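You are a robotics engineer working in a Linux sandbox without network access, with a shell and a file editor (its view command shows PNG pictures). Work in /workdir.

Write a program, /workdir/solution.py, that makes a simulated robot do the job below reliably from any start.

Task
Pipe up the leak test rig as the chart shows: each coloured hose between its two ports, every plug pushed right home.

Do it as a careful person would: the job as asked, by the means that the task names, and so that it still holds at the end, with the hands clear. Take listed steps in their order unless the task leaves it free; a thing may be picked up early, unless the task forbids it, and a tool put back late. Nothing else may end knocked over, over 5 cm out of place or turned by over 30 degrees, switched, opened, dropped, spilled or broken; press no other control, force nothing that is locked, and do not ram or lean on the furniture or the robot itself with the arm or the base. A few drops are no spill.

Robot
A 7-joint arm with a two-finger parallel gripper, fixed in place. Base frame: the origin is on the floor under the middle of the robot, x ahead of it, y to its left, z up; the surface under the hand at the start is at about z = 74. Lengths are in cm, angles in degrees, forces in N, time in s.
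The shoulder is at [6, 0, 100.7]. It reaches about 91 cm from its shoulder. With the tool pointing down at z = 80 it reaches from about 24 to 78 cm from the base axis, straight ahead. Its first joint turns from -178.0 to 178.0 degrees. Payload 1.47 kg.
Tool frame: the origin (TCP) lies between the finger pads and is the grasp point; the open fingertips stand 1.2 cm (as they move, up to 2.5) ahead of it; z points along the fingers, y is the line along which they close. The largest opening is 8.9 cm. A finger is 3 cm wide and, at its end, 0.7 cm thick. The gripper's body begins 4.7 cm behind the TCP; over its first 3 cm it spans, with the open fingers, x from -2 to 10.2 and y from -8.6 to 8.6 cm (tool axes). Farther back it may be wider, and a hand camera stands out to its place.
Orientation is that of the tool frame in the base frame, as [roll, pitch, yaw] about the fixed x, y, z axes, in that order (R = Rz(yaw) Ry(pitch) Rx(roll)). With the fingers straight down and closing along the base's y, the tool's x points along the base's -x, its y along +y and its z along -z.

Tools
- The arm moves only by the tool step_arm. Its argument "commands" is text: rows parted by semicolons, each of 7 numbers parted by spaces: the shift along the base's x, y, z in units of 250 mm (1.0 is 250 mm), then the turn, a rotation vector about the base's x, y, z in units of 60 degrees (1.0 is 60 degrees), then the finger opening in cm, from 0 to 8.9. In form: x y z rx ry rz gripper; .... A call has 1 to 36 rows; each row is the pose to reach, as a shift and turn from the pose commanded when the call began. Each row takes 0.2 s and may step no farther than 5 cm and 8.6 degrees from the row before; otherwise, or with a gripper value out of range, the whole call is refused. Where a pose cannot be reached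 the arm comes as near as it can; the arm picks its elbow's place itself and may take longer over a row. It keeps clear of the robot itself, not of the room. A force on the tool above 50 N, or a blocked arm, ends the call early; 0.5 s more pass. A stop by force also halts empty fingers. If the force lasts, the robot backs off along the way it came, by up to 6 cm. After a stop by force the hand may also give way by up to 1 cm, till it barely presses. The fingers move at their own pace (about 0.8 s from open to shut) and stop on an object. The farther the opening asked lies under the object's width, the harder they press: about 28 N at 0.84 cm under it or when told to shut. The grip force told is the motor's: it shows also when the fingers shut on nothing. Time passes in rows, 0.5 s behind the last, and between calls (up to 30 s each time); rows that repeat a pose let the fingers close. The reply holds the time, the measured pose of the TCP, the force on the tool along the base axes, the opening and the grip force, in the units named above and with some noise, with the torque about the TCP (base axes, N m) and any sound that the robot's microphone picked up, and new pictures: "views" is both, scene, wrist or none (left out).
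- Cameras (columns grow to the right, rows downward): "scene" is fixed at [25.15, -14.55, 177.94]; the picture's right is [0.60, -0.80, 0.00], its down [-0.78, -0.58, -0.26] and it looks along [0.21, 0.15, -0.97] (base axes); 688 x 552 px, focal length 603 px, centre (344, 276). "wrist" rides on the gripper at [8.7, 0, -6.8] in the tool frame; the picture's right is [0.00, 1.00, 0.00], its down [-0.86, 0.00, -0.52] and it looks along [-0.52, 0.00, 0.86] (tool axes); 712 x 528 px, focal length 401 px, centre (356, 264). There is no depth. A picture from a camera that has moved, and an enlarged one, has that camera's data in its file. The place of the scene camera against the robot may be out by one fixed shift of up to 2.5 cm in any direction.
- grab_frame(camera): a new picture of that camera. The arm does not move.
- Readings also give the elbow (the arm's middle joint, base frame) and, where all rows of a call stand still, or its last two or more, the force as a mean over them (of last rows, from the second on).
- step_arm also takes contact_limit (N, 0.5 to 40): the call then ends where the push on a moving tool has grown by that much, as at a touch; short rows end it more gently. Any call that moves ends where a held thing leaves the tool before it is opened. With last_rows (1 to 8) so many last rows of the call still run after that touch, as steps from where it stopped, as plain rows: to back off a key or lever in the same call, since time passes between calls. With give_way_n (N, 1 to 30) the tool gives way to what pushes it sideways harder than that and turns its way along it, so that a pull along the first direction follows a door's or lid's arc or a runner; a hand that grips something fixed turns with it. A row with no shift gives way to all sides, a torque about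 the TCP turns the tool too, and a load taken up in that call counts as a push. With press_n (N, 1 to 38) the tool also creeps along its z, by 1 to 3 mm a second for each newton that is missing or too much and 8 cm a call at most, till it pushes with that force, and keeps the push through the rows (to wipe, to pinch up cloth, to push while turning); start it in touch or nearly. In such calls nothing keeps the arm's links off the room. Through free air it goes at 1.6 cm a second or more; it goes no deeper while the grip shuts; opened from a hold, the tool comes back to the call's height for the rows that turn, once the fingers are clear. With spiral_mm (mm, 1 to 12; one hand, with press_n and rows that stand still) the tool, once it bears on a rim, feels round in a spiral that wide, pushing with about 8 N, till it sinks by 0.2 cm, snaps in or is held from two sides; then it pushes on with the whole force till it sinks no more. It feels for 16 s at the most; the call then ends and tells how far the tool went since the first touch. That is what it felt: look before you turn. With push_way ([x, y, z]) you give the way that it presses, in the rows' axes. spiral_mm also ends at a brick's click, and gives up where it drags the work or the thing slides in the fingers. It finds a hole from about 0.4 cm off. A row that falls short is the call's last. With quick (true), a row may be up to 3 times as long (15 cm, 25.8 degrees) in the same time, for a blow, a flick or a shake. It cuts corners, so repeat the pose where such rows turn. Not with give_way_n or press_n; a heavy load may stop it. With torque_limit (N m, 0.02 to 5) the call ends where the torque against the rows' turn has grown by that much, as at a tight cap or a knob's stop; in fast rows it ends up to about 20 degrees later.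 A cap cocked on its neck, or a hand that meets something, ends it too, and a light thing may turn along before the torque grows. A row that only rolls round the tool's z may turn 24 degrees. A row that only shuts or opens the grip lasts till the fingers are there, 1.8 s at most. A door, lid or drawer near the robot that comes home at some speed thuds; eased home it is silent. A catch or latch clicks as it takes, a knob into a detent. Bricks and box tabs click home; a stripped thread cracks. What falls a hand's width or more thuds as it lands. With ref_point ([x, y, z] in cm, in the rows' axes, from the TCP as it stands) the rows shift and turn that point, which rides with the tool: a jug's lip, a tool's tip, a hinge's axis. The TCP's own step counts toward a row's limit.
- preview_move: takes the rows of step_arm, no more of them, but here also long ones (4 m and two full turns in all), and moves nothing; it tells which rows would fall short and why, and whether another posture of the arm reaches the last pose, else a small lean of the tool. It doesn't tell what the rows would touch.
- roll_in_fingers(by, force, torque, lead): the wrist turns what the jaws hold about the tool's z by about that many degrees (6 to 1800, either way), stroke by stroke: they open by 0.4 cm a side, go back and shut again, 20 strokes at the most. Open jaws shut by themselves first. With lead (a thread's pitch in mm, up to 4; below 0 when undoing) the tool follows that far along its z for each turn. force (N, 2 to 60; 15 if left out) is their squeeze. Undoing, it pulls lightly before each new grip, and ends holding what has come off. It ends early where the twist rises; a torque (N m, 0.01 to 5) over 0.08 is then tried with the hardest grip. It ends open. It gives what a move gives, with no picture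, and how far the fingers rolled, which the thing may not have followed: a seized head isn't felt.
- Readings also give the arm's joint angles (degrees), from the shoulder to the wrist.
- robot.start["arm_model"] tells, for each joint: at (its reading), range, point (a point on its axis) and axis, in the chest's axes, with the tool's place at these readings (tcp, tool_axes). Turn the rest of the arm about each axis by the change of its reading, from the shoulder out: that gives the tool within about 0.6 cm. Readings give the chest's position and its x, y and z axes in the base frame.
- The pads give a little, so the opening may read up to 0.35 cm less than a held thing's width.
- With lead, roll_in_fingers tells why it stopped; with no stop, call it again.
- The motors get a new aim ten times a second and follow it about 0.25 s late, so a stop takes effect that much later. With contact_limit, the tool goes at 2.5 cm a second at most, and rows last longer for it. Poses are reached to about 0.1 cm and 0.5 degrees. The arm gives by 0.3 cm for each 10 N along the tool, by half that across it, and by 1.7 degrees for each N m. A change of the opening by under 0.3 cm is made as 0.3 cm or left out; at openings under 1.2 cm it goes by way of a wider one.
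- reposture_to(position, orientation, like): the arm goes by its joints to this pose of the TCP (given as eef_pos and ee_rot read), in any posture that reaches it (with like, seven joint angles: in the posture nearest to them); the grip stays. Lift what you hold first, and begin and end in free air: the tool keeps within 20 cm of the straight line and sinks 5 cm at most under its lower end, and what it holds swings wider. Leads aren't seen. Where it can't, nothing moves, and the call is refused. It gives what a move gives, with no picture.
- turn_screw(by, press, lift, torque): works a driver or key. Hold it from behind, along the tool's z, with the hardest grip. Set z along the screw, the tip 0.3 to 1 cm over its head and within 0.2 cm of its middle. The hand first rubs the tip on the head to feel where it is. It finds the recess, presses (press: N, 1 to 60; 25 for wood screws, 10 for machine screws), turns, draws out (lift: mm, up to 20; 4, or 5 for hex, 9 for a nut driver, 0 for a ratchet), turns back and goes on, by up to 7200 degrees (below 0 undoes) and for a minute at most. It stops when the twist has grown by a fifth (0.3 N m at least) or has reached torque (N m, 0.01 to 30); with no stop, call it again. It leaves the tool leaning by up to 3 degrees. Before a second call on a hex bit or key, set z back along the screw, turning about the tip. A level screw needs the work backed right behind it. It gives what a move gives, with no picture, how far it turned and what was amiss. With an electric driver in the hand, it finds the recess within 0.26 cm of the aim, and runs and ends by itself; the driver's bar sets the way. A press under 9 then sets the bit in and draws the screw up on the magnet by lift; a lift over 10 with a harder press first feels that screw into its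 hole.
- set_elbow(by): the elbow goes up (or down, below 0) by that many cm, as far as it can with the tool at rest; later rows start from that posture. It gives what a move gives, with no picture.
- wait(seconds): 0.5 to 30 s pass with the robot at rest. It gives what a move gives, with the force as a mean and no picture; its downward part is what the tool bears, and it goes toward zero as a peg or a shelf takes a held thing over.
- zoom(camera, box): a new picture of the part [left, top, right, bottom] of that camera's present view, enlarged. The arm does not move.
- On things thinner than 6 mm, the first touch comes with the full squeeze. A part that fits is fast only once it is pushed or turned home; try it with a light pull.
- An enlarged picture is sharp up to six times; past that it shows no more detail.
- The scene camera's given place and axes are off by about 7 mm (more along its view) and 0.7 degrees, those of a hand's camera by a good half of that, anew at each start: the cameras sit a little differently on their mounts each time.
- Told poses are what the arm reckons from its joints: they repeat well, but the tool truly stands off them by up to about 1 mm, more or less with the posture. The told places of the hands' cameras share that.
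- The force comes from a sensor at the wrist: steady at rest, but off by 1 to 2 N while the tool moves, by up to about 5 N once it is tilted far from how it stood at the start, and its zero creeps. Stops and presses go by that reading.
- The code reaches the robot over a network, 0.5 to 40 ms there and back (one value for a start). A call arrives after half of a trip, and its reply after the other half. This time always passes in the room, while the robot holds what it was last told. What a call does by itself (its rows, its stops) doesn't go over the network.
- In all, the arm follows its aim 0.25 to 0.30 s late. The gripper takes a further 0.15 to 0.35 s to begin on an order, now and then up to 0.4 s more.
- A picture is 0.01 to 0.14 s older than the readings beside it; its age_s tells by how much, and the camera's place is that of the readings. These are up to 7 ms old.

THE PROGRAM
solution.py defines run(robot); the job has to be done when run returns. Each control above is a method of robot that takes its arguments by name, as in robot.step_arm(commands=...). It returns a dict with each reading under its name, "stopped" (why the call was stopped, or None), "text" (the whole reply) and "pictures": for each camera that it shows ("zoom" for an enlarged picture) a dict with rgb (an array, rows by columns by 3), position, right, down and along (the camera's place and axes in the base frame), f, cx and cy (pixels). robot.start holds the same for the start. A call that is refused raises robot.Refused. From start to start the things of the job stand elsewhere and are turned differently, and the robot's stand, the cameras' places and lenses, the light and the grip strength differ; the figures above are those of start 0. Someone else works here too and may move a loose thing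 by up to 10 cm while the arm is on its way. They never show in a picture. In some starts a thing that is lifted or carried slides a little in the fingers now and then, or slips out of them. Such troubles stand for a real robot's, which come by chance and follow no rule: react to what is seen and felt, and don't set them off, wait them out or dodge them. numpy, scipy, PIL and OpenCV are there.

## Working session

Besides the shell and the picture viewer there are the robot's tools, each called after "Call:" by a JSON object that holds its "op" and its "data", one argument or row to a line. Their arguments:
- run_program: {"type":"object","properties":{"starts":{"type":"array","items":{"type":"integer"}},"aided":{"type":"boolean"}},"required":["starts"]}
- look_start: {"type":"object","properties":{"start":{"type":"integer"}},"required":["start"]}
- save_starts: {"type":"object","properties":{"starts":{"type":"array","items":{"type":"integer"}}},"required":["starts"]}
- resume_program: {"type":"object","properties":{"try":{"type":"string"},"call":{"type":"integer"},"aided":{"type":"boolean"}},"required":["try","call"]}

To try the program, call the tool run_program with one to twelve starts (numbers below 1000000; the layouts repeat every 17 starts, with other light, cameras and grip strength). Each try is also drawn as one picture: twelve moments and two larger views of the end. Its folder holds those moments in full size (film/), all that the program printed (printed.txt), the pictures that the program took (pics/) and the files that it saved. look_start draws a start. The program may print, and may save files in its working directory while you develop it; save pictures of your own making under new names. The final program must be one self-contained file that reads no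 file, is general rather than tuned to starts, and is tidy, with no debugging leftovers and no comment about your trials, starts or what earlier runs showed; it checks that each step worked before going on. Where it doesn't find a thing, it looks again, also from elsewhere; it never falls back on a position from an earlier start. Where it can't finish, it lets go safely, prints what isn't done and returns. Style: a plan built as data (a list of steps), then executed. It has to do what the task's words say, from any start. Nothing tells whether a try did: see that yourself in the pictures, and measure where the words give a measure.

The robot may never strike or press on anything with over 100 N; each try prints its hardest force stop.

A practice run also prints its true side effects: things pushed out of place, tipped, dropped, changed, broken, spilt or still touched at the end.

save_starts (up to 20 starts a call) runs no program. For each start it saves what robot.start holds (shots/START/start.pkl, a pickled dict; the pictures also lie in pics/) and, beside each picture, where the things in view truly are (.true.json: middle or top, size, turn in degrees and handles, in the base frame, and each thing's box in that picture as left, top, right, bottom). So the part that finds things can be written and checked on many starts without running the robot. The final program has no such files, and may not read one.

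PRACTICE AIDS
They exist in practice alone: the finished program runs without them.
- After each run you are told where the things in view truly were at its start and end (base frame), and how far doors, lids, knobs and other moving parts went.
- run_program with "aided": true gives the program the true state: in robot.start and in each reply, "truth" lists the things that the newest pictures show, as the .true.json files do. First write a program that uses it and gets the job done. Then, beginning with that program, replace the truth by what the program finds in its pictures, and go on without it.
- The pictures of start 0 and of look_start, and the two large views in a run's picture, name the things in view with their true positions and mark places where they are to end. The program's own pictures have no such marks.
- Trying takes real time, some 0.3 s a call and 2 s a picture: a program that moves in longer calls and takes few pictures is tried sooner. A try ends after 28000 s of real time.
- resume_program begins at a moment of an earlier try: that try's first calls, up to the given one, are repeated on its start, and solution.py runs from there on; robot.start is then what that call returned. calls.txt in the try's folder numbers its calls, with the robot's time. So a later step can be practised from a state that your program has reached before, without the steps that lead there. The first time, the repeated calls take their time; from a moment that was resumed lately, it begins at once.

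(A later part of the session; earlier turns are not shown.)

View /workdir/my/sheet.png

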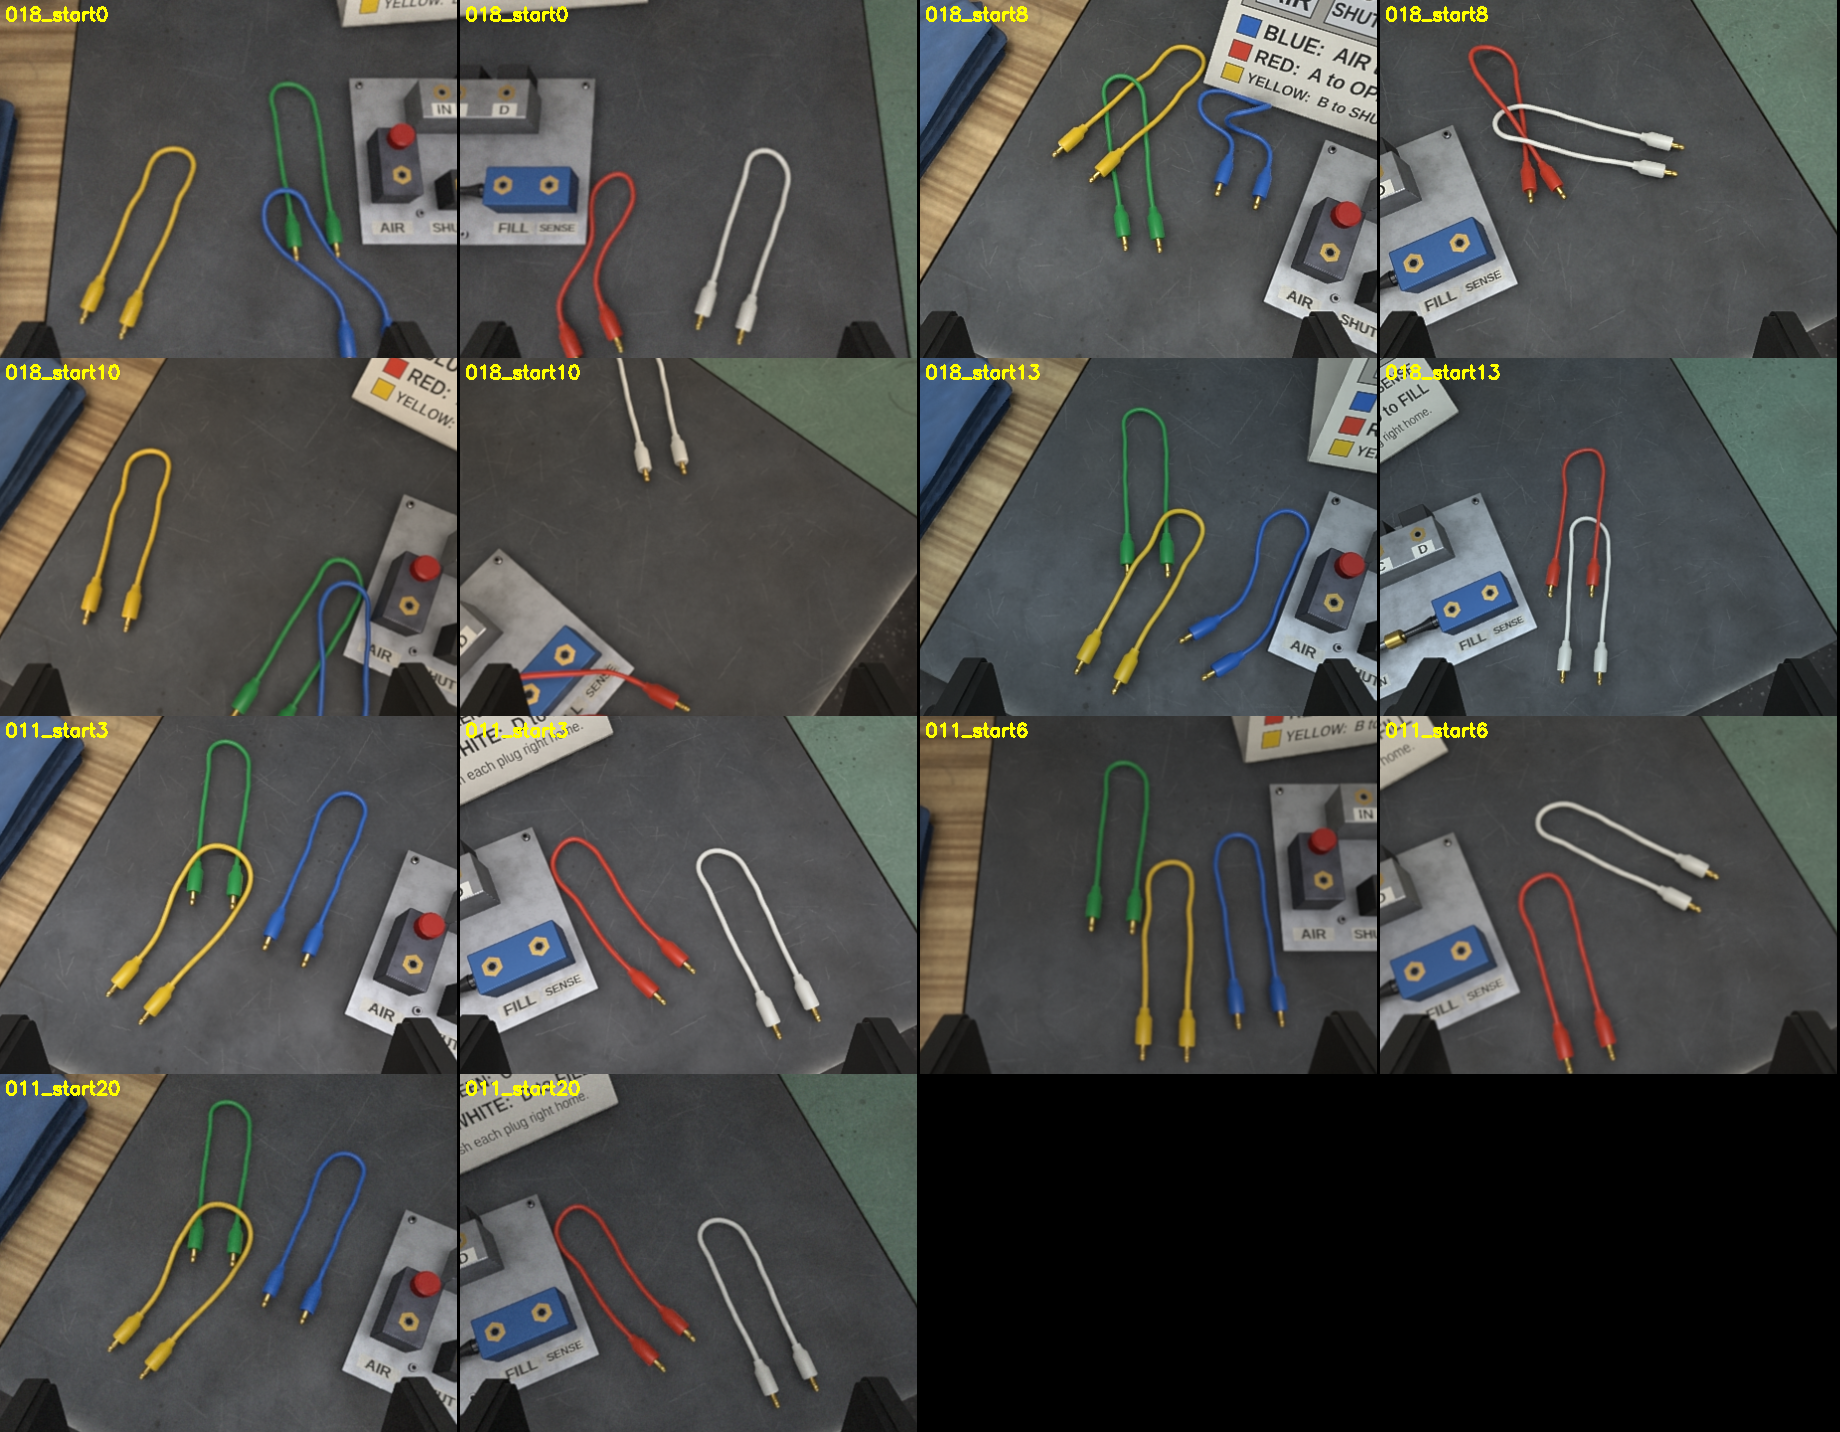

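```bash
cd /workdir; ls; wc -l src/*.py; cat src/a_base.py
```

```text
__pycache__
ba0.py
col.py
dev.py
ed.py
exp.py
g.py
load.py
my
pics
prof.py
runs
sheet.py
shots
solution.py
spy.py
src
start0
t1.py
t10.py
t11.py
t2.py
t3.py
t4.py
t5.py
t6.py
t7.py
t8.py
t9.py
tr.sh
  326 src/a_base.py
   87 src/b_rig.py
  189 src/c_plug.py
  203 src/d_room.py
  514 src/e_job.py
 1319 total
"""Pipes up the leak test rig: five hoses, ten push-in plugs."""
import itertools
from collections import Counter

import cv2
import numpy as np
from scipy import ndimage
from scipy.optimize import least_squares
from scipy.spatial import cKDTree
from scipy.spatial.transform import Rotation, Slerp

UP = np.array([0.0, 0.0, 1.0])

# The rig in its own frame: u to the right, v to the back, w above the table; port B is at u = v = 0.
PORTS = {
    "IN": (-10.0, 0.0, 4.7), "A": (-5.0, 0.0, 4.7), "B": (0.0, 0.0, 4.7),
    "C": (5.0, 0.0, 4.7), "D": (10.0, 0.0, 4.7),
    "AIR": (-14.8, -8.8, 4.3), "SHUT": (-8.8, -9.8, 4.3), "OPEN": (-1.8, -9.8, 4.3),
    "FILL": (10.5, -9.8, 4.3), "SENSE": (15.0, -9.8, 4.3),
}
NOMINAL_TABLE = 74.0

# The rig's chart: each hose with its front and its back port.
CHART = [("blue", "AIR", "IN"), ("red", "OPEN", "A"), ("yellow", "SHUT", "B"),
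         ("green", "SENSE", "C"), ("white", "FILL", "D")]
COLOURS = [colour for colour, _, _ in CHART]
HOSE_LENGTH = 36.0
# Hue, its spread and the least saturation.
HUES = {"blue": (218, 14, 0.42), "green": (136, 24, 0.44), "red": (6, 11, 0.46),
        "yellow": (47.5, 6, 0.58), "brass": (40, 12, 0.38)}

# A plug along its axis, from its middle towards its tip.
TIP, FACE, PINCH, SHOULDER = 2.4, 0.9, -0.9, -1.5
BODY_RADIUS, STEM_RADIUS = 0.75, 0.28

# The hand in the tool frame.
LENS = np.array([8.7, 0.0, -6.8])
LENS_AXIS = np.array([-0.5155, 0.0, 0.8569])


class Trouble(Exception):
    """A step did not work out."""


def unit(v):
    v = np.asarray(v, float)
    return v / np.linalg.norm(v)


def heading(degrees):
    return np.array([np.cos(np.radians(degrees)), np.sin(np.radians(degrees)), 0.0])


def azimuth(v):
    return np.degrees(np.arctan2(v[1], v[0]))


def wrap(degrees):
    return (degrees + 180.0) % 360.0 - 180.0


def ramp(x, zero, one):
    return np.clip((x - zero) / (one - zero), 0, 1)


def sample(layer, pixels, outside=0.0):
    return ndimage.map_coordinates(layer, [pixels[..., 1], pixels[..., 0]], order=1, cval=outside)


def turn_between(a, b):
    return np.degrees(Rotation.from_matrix(b @ a.T).magnitude())


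def hand_frame(side, tilt=0.0):
    """Tool axes with the camera towards azimuth `side`; `tilt` swings the fingers that way."""
    h, a = heading(side), np.radians(tilt)
    z = h * np.sin(a) - UP * np.cos(a)
    x = h * np.cos(a) + UP * np.sin(a)
    return np.column_stack([x, np.cross(z, x), z])


def viewpoint(target, side, tilt, distance):
    """The tool pose whose camera looks at `target`."""
    R = hand_frame(side, tilt)
    return target - R @ (LENS + LENS_AXIS * distance), R


class Kinematics:
    def __init__(self, start):
        model = start["arm_model"]
        self.zero = np.array(model["at"], float)
        self.limits = np.array(model["range"], float)
        self.chest = np.array(start["chest position"], float)
        self.points = np.array(model["point"], float) + self.chest
        self.axes = np.array([unit(a) for a in model["axis"]])
        self.skews = [np.cross(np.eye(3), a) for a in self.axes]
        self.tcp = np.array(model["tcp"], float) + self.chest
        self.tool = Rotation.from_matrix(np.array(model["tool_axes"], float).T).as_matrix()
        self.shoulder = self.points[0]

    def forward(self, q):
        """Tool position and axes, and each joint's point and axis."""
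        R, t, points, axes = np.eye(3), np.zeros(3), [], []
        for angle, p, a, K in zip(np.radians(q - self.zero), self.points, self.axes, self.skews):
            points.append(R @ p + t)
            axes.append(R @ a)
            E = np.eye(3) + np.sin(angle) * K + (1 - np.cos(angle)) * K @ K
            t, R = t + R @ (p - E @ p), R @ E
        return R @ self.tcp + t, R @ self.tool, np.array(points), np.array(axes)

    def solve(self, p, R, seed):
        """Joint angles near `seed` with the elbow high, or None."""
        q = np.array(seed, float)
        low, high = self.limits[:, 0] + 3, self.limits[:, 1] - 3
        low[3], high[3] = 25.0, 153.0
        for i in range(45):
            x, Rq, points, axes = self.forward(q)
            error = np.r_[p - x, 20 * cv2.Rodrigues(R @ Rq.T)[0].ravel()]
            J = np.vstack([np.cross(axes, x - points).T, 20 * axes.T])
            free = ~(((q <= low) & (J.T @ error < 0)) | ((q >= high) & (J.T @ error > 0)))
            J = J * free
            inverse = J.T @ np.linalg.inv(J @ J.T + 0.5 * np.eye(6))
            pull = np.zeros(7)
            pull[2] = -0.4 * np.radians(q[2]) * (i < 20)
            step = np.degrees(inverse @ (error - J @ pull) + pull)
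            largest = np.abs(step).max()
            q = np.clip(q + step * min(1.0, 25.0 / (largest + 1e-9)), low, high)
            if largest < 0.05:
                break
        return q if np.linalg.norm(error) < 0.15 and abs(q[2]) < 50 else None

    def posture(self, p, R, near=None):
        """An upright posture for this tool pose, or None if it is out of reach."""
        wrist = p - 24.7 * R[:, 2] - self.shoulder
        if not 32 < np.linalg.norm(wrist) < 71 or np.linalg.norm(wrist[:2]) < 19:
            return None
        bearing = azimuth(wrist)
        roll = -wrap(azimuth(R[:, 1]) + 90 - bearing)
        rolls = [roll] if abs(roll) < 140 else [roll, -roll]
        found = [self.solve(p, R, [bearing, 10, 0, 105, 0, 70, np.clip(r, -165, 165)]) for r in rolls]
        found = [q for q in found if q is not None and q[1] > -55 and abs(q[2]) < 30 and abs(q[4]) < 110 and -25 < q[5] < 165]
        ideal = np.zeros(7) if near is None else np.asarray(near)
        return min(found, key=lambda q: abs(q[2]) + 0.1 * abs(q[6] - ideal[6]), default=None)


def colour_cast(rgb):
    """The channel gains that the picture's grey things show."""
    sample = rgb[::4, ::4].reshape(-1, 3).astype(np.float32)
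    top = sample.max(axis=1)
    greys = sample[(top - sample.min(axis=1) < 0.24 * top) & (top > 45) & (top < 235)]
    if len(greys) < 500:
        return np.ones(3, np.float32)
    return np.median(greys / greys.mean(axis=1, keepdims=True), axis=0)


class Picture:
    """A picture with its camera; `mount` corrects the camera's told place."""

    def __init__(self, data, mount=np.zeros(6), cast=None):
        self.cast = colour_cast(data["rgb"]) if cast is None else cast
        self.image = cv2.GaussianBlur(data["rgb"].astype(np.float32) / self.cast, (0, 0), 0.6)
        self.size = np.array(self.image.shape[1::-1])
        self.layers = {}
        self.f = float(data["f"])
        self.centre = np.array([data["cx"], data["cy"]], float) - 0.5
        self.told = np.array(data["position"], float), np.column_stack([data["right"], data["down"], data["along"]])
        self.set_mount(mount)

    def set_mount(self, mount):
        position, axes = self.told
        self.position = position + axes @ mount[:3]
        self.axes = axes @ cv2.Rodrigues(np.array(mount[3:6], float))[0]

    def project(self, points):
        local = (points - self.position) @ self.axes
        return self.centre + self.f * local[..., :2] / np.maximum(local[..., 2:], 1e-3)

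    def rays(self, pixels):
        flat = (np.asarray(pixels, float) - self.centre) / self.f
        return flat @ self.axes[:, :2].T + self.axes[:, 2]

    def on_level(self, pixels, z):
        rays = self.rays(pixels)
        return self.position + rays * (z - self.position[2]) / np.minimum(rays[..., 2:], -1e-3)

    def shows(self, points, margin=0):
        uv = self.project(points)
        return np.all((uv >= margin) & (uv <= self.size - 1 - margin), axis=-1)

    def share(self, colour):
        """How far each pixel has this colour, 0 to 1."""
        if colour not in self.layers:
            hue, saturation, value = cv2.split(cv2.cvtColor(self.image, cv2.COLOR_RGB2HSV))
            if colour == "white":
                dull = value[(saturation < 0.2) & (value > 40)]
                table = np.percentile(dull, 25) if dull.size else 80.0
                layer = ramp(saturation, 0.24, 0.16) * ramp(value, 1.4 * table, 1.8 * table)
            else:
                middle, width, least = HUES[colour]
                layer = ramp(np.abs(wrap(hue - middle)), 1.4 * width, width)
                layer *= ramp(saturation, least - 0.1, least) * ramp(value, 22, 40)
            self.layers[colour] = layer
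        return self.layers[colour]

    def hoses(self):
        """How far each pixel has the colour of any hose."""
        if "hoses" not in self.layers:
            self.layers["hoses"] = np.max([self.share(colour) for colour in COLOURS], axis=0)
        return self.layers["hoses"]

    def strands(self, colour, scale):
        """The thin things of this colour, a little widened; `scale` is in pixels for each cm."""
        def disc(width):
            return cv2.getStructuringElement(cv2.MORPH_ELLIPSE, (int(width * scale) | 1,) * 2)
        mask = (self.share(colour) > 0.5).astype(np.uint8)
        broad = cv2.dilate(cv2.morphologyEx(mask, cv2.MORPH_OPEN, disc(2.0)), disc(1.0))
        thin = cv2.morphologyEx(mask & (1 - broad), cv2.MORPH_OPEN, disc(0.25))
        return cv2.dilate(thin, disc(0.4)).astype(np.float32)

    def contrast(self, colour):
        """A layer that drops where a thing of this colour ends."""
        if ("contrast", colour) not in self.layers:
            r, g, b = cv2.split(self.image)
            warm = np.minimum(r, 1.3 * g) - b
            layer = {"blue": b - r, "green": g - np.maximum(r, b), "red": r - g, "yellow": warm, "brass": warm,
                     "white": np.minimum(np.minimum(r, g), b) - 0.5 * np.abs(r - b)}[colour]
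            self.layers["contrast", colour] = np.sqrt(np.maximum(layer, 0) + 25)
        return self.layers["contrast", colour]


class Arm:
    """Moves and pictures, with the last reading kept."""

    def __init__(self, robot):
        self.robot = robot
        self.kin = Kinematics(robot.start)
        self.mount = np.zeros(6)
        self.cast = None
        self.jaws = 8.9
        self.heard = ""
        self.take(robot.start)

    def take(self, reply):
        self.reading = reply
        self.p = np.array(reply["eef_pos"], float)
        self.R = Rotation.from_euler("xyz", reply["ee_rot"], degrees=True).as_matrix()
        self.q = np.array(reply["joint angles"], float)
        self.force = np.array(reply["wrist_force"], float)
        self.opening = float(reply["opening"])
        self.heard += str(reply.get("heard") or "")
        return reply

    def send(self, poses, **options):
        """One call with a row for each (position, axes)."""
        rows = []
        for p, R in poses:
            turn = Rotation.from_matrix(R @ self.R.T).as_rotvec(degrees=True)
            rows.append(" ".join(f"{v:.5f}" for v in (*(p - self.p) / 25, *turn / 60, self.jaws)))
        return self.take(self.robot.step_arm(commands="; ".join(rows), **options))

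    def move(self, *targets, step=4.5, turn=8.0, settle=0, **options):
        """Straight lines through the target poses; returns whether the last was reached."""
        poses, (p0, R0) = [], (self.p, self.R)
        for p, R in targets:
            spin = Rotation.from_matrix(R @ R0.T).as_rotvec()
            n = int(np.ceil(max(np.linalg.norm(p - p0) / step, np.degrees(np.linalg.norm(spin)) / turn, 1e-3)))
            poses += [(p0 + (p - p0) * k / n, Rotation.from_rotvec(spin * k / n).as_matrix() @ R0)
                      for k in range(1, n + 1)]
            p0, R0 = p, R
        poses += poses[-1:] * settle
        for first in range(0, len(poses), 36):
            chunk = poses[first:first + 36]
            self.send(chunk, **options)
            if self.reading["stopped"] or np.linalg.norm(self.p - chunk[-1][0]) > 0.45:
                return False
        return turn_between(self.R, R0) < 3

    def swing(self, q, pose=None, splits=2):
        """By the joints to this posture, whose tool pose may be given exactly."""
        p, R = pose or self.kin.forward(q)[:2]
        angles = Rotation.from_matrix(R).as_euler("xyz", degrees=True)
        try:
            self.take(self.robot.reposture_to(position=p.tolist(), orientation=angles.tolist(), like=q.tolist()))
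        except self.robot.Refused:
            if not splits:
                raise Trouble("the arm cannot get there")
            self.swing((self.q + q) / 2, None, splits - 1)
            self.swing(q, pose, splits - 1)

    def glide(self, point, *targets, step=3.5, ease=0):
        """Takes a point of the tool along straight lines, turning the way round that the joints allow.

        The pace rises and falls over `ease` rows, so that a hanging hose does not swing."""
        q0, p0, R0 = self.q, self.p, self.R
        places, turns = [p0 + R0 @ point], [R0]
        for p, R in targets:
            q = self.kin.posture(p, R, q0)
            if q is None:
                raise Trouble("out of reach")
            slack = [Rotation.from_matrix(S @ self.kin.forward(k)[1].T).as_rotvec() for S, k in ((R0, q0), (R, q))]
            for t in np.linspace(0, 1, 21)[1:]:
                places.append((1 - t) * (p0 + R0 @ point) + t * (p + R @ point))
                correction = Rotation.from_rotvec((1 - t) * slack[0] + t * slack[1]).as_matrix()
                turns.append(correction @ self.kin.forward(q0 + t * (q - q0))[1])
            q0, p0, R0 = q, p, R
        rows = np.maximum(np.linalg.norm(np.diff(places, axis=0), axis=1) / step,
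                          np.array(list(map(turn_between, turns, turns[1:]))) / 7.0)
        knots = np.r_[0, np.cumsum(rows + 1e-6)]
        pace = np.convolve(np.ones(int(np.ceil(knots[-1]))), np.ones(ease + 1))
        times = np.minimum(np.cumsum(pace) / pace.sum(), 1) * knots[-1]
        axes = Slerp(knots, Rotation.from_matrix(turns))(times).as_matrix()
        path = np.column_stack([np.interp(times, knots, column) for column in np.transpose(places)])
        if not self.move(*zip(path - axes @ point, axes), step=4.9, turn=8.4) and not self.reading["stopped"]:
            self.swing(q0, (p0, R0))

    def set_jaws(self, opening):
        self.jaws = opening
        self.send([(self.p, self.R)])

    def picture(self):
        picture = Picture(self.robot.grab_frame(camera="wrist")["pictures"]["wrist"], self.mount)
        self.cast = picture.cast
        return picture

    def close_up(self, box):
        return Picture(self.robot.zoom(camera="wrist", box=box)["pictures"]["zoom"], self.mount, self.cast)
```

```bash
cd /workdir; cat src/d_room.py
```

```text
# The rig's parts (u from, u to, v from, v to, top), the red button among them.
RIG_BLOCKS = np.array([
    (-18.5, 18.5, -15.5, 4.5, 0.5), (-12.4, 12.4, -2.8, 4.0, 4.7), (-16.8, -13.0, -10.6, -3.6, 4.3),
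    (-16.7, -13.3, -7.1, -3.7, 6.2), (-10.3, -0.3, -11.3, -8.3, 4.3), (-0.3, 8.5, -10.8, -8.8, 3.8),
    (8.5, 17.0, -11.7, -7.8, 4.3)])
ARCHES = (-22.0, 22.0, -15.0, 5.0, 21.0)
TABLE_FRONT = -31.3
PEDESTAL_RADIUS = 22.0

# Balls (x, y, z, radius) that cover the hand and the wrist.
HAND = np.array([(x * sx, y * sy, z, r) for x, y, z, r in [
    (0.8, 3.2, -2.5, 1.0), (0.5, 5.3, -4.8, 1.2), (0.5, 5.3, -7.0, 1.2), (1.3, 3.8, -5.5, 1.1), (1.3, 0, -5.5, 1.1),
    (1.9, 3.4, -10.0, 1.3), (2.3, 2.3, -14.5, 1.5)] for sx in (-1, 1) for sy in (-1, 1)]
    + [(-4.9, y, z, 0.6) for y in (-1.2, 1.2) for z in (-8.5, -11.3)]
    + [(9.3, 0, -8.0, 2.0), (6.0, 0, -9.5, 1.5), (0, 0, -17.6, 4.3), (0, 0, -21.0, 5.0), (0, 0, -25.5, 6.5)])
PAD_CORNER, PAD_ROUNDING = np.array([1.2, 0.0, 2.1]), 0.35
STEM_SHIFT = 2.9


def finger_balls(opening):
    return np.array([(x * sx, (opening / 2 + r) * sy, z, r) for x, z, r in [
        (PAD_CORNER[0], PAD_CORNER[2], PAD_ROUNDING), (1.1, 1.4, 0.42), (1.0, 0.6, 0.55), (1.0, -1.0, 0.6)]
        for sx in (-1, 0, 1) for sy in (-1, 1)])


class Room:
    """What the hand must keep clear of: table, rig, the chart behind it and the plugs already in."""

    def __init__(self, rig):
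        self.rig = rig
        self.filled = set()

    def gaps(self, points, arches=False, chart=True):
        u, v, w = np.moveaxis(self.rig.local(points), -1, 0)
        posts = [(a - 0.75, a + 0.75, b - 0.75, b + 0.75, c + 4.5) for a, b, c in map(PORTS.get, self.filled)]
        blocks = np.array([*RIG_BLOCKS, *posts, *([ARCHES] if arches and posts else [])]).T
        out = np.array([np.maximum(blocks[0] - u[..., None], u[..., None] - blocks[1]),
                        np.maximum(blocks[2] - v[..., None], v[..., None] - blocks[3]), w[..., None] - blocks[4]])
        to_blocks = np.linalg.norm(np.maximum(out, 0), axis=0) + np.minimum(out.max(axis=0), 0)
        to_chart = np.max([np.abs(u) - 36, (3.5 + 0.42 * w - v) * 0.92, w - 27.5], axis=0)
        to_table = np.maximum(w, np.minimum(TABLE_FRONT - v, np.linalg.norm(points[..., :2], axis=-1) - PEDESTAL_RADIUS))
        return np.min([to_table, to_blocks.min(axis=-1), to_chart if chart else to_table], axis=0)

    def clearance(self, p, R, balls=HAND, arches=False):
        return (self.gaps(p + balls[:, :3] @ R.T, arches) - balls[:, 3]).min()

    def is_free(self, p, R, margin=2.0):
        return self.clearance(p, R, np.vstack([HAND, finger_balls(4.0)]), arches=True) > margin

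    def may_hold_plug(self, points):
        """Whether a loose plug could be at these points."""
        local = self.rig.local(points)
        u, v, w = np.moveaxis(local, -1, 0)
        possible = (np.abs(u) < 62) & (-40 < v) & (v < 18) & ((self.gaps(points, chart=False) > 0.2) | (v < TABLE_FRONT))
        for port in self.filled:
            possible &= np.linalg.norm((local - PORTS[port] - 1.5 * UP) * [1, 1, 0.5], axis=-1) > 1.3
        return possible

    def is_amid_rig(self, point, margin=0.0):
        """Whether this point is over the rig, behind its front ports."""
        u, v, _ = self.rig.local(point)
        return abs(u) < 18 + margin and v > -10 - margin

    def is_at_plug(self, point):
        return any(np.linalg.norm(point - self.rig.port(port) - FACE * UP) < 2 for port in self.filled)

    def crowding(self, port, turn):
        """How near the camera of a hand that leans this way at `port` comes to the hoses that are in."""
        tracks = [np.linspace(PORTS[ports[0]], PORTS[ports[-1]], 9)[:, :2] for ports in
                  ([name for name in pair if name in self.filled] for _, *pair in CHART) if ports]
        stalk = PORTS[port][:2] + np.outer((3, 5.5, 8, 10.5, 13), heading(turn)[:2])
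        gaps = cKDTree(np.vstack(tracks + [(99, 99)])).query(stalk)[0]
        return np.maximum(1 - gaps / 4, 0).sum()

    def floor_under(self, point, reach=1.0):
        """The height of the highest surface at or beside this point."""
        u, v, _ = self.rig.local(point)
        tops = [top for u0, u1, v0, v1, top in RIG_BLOCKS if u0 - reach < u < u1 + reach and v0 - reach < v < v1 + reach]
        return self.rig.table + max(tops, default=0.0)


class Grasp:
    """A hold on a plug with the fingers at `angle` to its axis, rolled about it and turned off it by `skew`."""

    def __init__(self, plug, angle, roll=0, skew=0, opening=3.0, shift=0.0):
        self.plug, self.angle, self.roll, self.skew, self.opening, self.shift = plug, angle, roll, skew, opening, shift
        level = np.cross(plug.axis, UP)
        top = unit(np.cross(level, plug.axis)) if np.linalg.norm(level) > 0.02 else heading(0)
        self.top = top = top * np.cos(np.radians(roll)) + np.cross(plug.axis, top) * np.sin(np.radians(roll))
        axis = plug.axis * np.cos(np.radians(skew)) + np.cross(top, plug.axis) * np.sin(np.radians(skew))
        sine, cosine = np.sin(np.radians(angle)), np.cos(np.radians(angle))
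        x, y, z = axis * sine + top * cosine, np.cross(axis, top), axis * cosine - top * sine
        self.R = np.column_stack([x, y, z])
        if angle < 50:
            along, corner = FACE - 0.65 - 2 * PAD_CORNER[0] * sine, PAD_CORNER * [-1, 1, 1]
        else:
            along, corner = -0.3, PAD_CORNER * [0, 1, 1] + [0, 0, PAD_CORNER[0] * abs(cosine) / sine]
        self.p = plug.at(-0.8) + (along + shift + 0.8) * axis - 0.25 * top - self.R @ corner
        self.way = unit(0.5 * top + UP - (UP @ y) * y)

    def renewed(self, plug):
        return Grasp(plug, self.angle, self.roll, self.skew, self.opening, self.shift)

    def swept(self):
        """Points beside the plug that the fingers pass as they shut."""
        sides = np.linspace(min(1.1, self.opening / 2), self.opening / 2 + 0.8, 5)
        along, across = np.meshgrid(np.linspace(-1.2, 1.2, 7) + self.shift, np.r_[sides, -sides])
        return self.plug.at(-0.8) + np.outer(along, np.cross(self.top, self.R[:, 1])) + np.outer(across, self.R[:, 1])

    def overlap(self, others):
        """How deep the fingers would run into these plugs."""
        balls = finger_balls(self.opening)
        centres = self.p + balls[:, :3] @ self.R.T + np.array([0, 0.8, 2])[:, None, None] * self.way
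        depths = [0.0]
        for other in others:
            along = np.clip((centres - other.middle) @ other.axis, SHOULDER + 0.3, FACE - 0.3)
            depths.append((BODY_RADIUS + balls[:, 3] - np.linalg.norm(centres - other.at(along[..., None]), axis=-1)).max())
        return max(depths)

    def is_clear(self, room, dig=0.15):
        return all(room.clearance(self.p + d * self.way, self.R) > 0.6
                   and room.clearance(self.p + d * self.way, self.R, finger_balls(self.opening)) > -dig for d in (0, 2, 6))

    def is_in_reach(self, kin):
        q = kin.posture(self.p, self.R)
        return q is not None and abs(q[6]) < 170 and kin.posture(self.p + 6 * self.way + 4 * UP, self.R) is not None


def clutter(grasp, pictures):
    """How much of the fingers' way is taken by hoses and other plugs."""
    points = grasp.swept()
    seen = [sample(p.hoses(), p.project(points)) for p in pictures if p.shows(points).all()]
    return float(np.min(seen, axis=0).mean()) if seen else 0.0


def raised_hose(plug, pictures, room):
    """Points where both pictures show this plug's hose off the ground, as a search tree."""
    steps = np.arange(-20, 20, 0.7)
    grid = np.stack(np.meshgrid(steps, steps, np.arange(1.6, 24, 0.7)), axis=-1).reshape(-1, 3)
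    grid += plug.at(-6) * [1, 1, 0] + room.rig.table * UP
    for picture in pictures:
        scale = picture.f / np.linalg.norm(plug.middle - picture.position)
        grid = grid[sample(picture.strands(plug.colour, scale), picture.project(grid)) > 0.5]
    grid = grid[np.linalg.norm(grid - plug.middle, axis=1) > 3.2]
    return cKDTree(np.vstack([grid[room.gaps(grid, chart=False) > 1.0], [plug.middle - 99 * UP]]))


def best_grasp(plugs, others, pictures, room, kin, angles, avoid):
    """The least awkward grasp with one of these angles that is clear and within reach, or None."""
    options, shallow = [], angles[0] < 50
    bites = [(3.0, 0.0), (2.3, 0.0)] + ([] if shallow else [(3.0, 1.0), (2.3, 1.0), (1.6, STEM_SHIFT)])
    for plug in plugs:
        steep, hose = abs(plug.axis[2]), raised_hose(plug, pictures, room)
        near = [other for other in others if 0.5 < np.linalg.norm(other.middle - plug.middle) < 9]
        rolls = range(-180, 180, 15) if steep > 0.6 else (0, -10, 10, -20, 20, -32, 32, -45, 45)
        for roll, skew, (opening, shift) in itertools.product(rolls, (0, -6, 6, -12, 12) if shallow else (0, -12, 12, -22, 22), bites):
            if abs(skew) > 12 and opening < 3:
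                continue
            base = (12 * clutter(Grasp(plug, angles[0], roll, skew, opening, shift), pictures) + (skew / (6 if shallow else 13)) ** 2
                    + abs(roll) / 30 * (1 - steep) + (3.0 - opening) + shift + 4 * (1 - plug.score))
            for rank, angle in enumerate((90,) if shift == STEM_SHIFT else angles):
                grasp = Grasp(plug, angle, roll, skew, opening, shift)
                overlap = grasp.overlap(near)
                if overlap > (0.25 if shallow else 0.9):
                    continue
                balls = grasp.p + HAND[:, :3] @ grasp.R.T + np.array([0, 2.5])[:, None, None] * grasp.way
                bend = np.clip(0.4 + HAND[:, 3] - hose.query(balls)[0], 0, 2)
                nearness = np.exp(-np.linalg.norm(balls - plug.middle, axis=-1) / 12)
                grasp.cost = base + 0.6 * rank + 14 * overlap + 3 * min((bend * nearness).sum(axis=1).max(), 1.5)
                grasp.cost += sum(3.0 for old in avoid if np.linalg.norm(old.p - grasp.p) < 2 and turn_between(old.R, grasp.R) < 20)
                options.append(grasp)
    options.sort(key=lambda g: g.cost)
    for dig in (0.15,) if shallow else (0.15, 0.6):
        for grasp in itertools.islice((g for g in options if g.is_clear(room, dig)), 150):
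            if grasp.is_in_reach(kin):
                return grasp
    return None


def handedness(plug, plugs):
    """Of a hose that lies as a U: 1 if this plug has the other on its right, -1 if on its left, else 0."""
    sides = [np.cross(plug.axis + other.axis, UP) @ (other.middle - plug.middle)
             for other in plugs if other is not plug and plug.axis @ other.axis > -0.5]
    return int(np.sign(sum(sides)))


def cover(pictures, upper, lower, rig):
    """The area, in square cm, over which one hose is seen to lie across another."""
    u, v = (grid.ravel() for grid in np.meshgrid(np.arange(-56, 50, 0.2), np.arange(-32, 10, 0.2)))
    points = rig.world(np.column_stack([u, v, np.full(len(u), 0.8)])[(np.abs(u) > 13) | (v < -12)])
    area = 0.0
    for picture in pictures:
        scale = picture.f / (picture.position[2] - rig.table)
        pixels, below = picture.project(points), picture.strands(lower, scale)
        spots = points[sample(picture.strands(upper, scale) * picture.share(upper), pixels) > 0.5]
        bridged = np.zeros(len(spots), bool)
        for turn, gap in itertools.product(range(0, 180, 12), (0.7, 1.2)):
            line = spots[:, None] + np.outer((-gap - 0.8, -gap - 0.4, -gap, gap, gap + 0.4, gap + 0.8), heading(turn))
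            bridged |= (sample(below * picture.share(lower), picture.project(line)) > 0.4).all(axis=1)
        area += 0.04 * bridged.sum()
    return area
```

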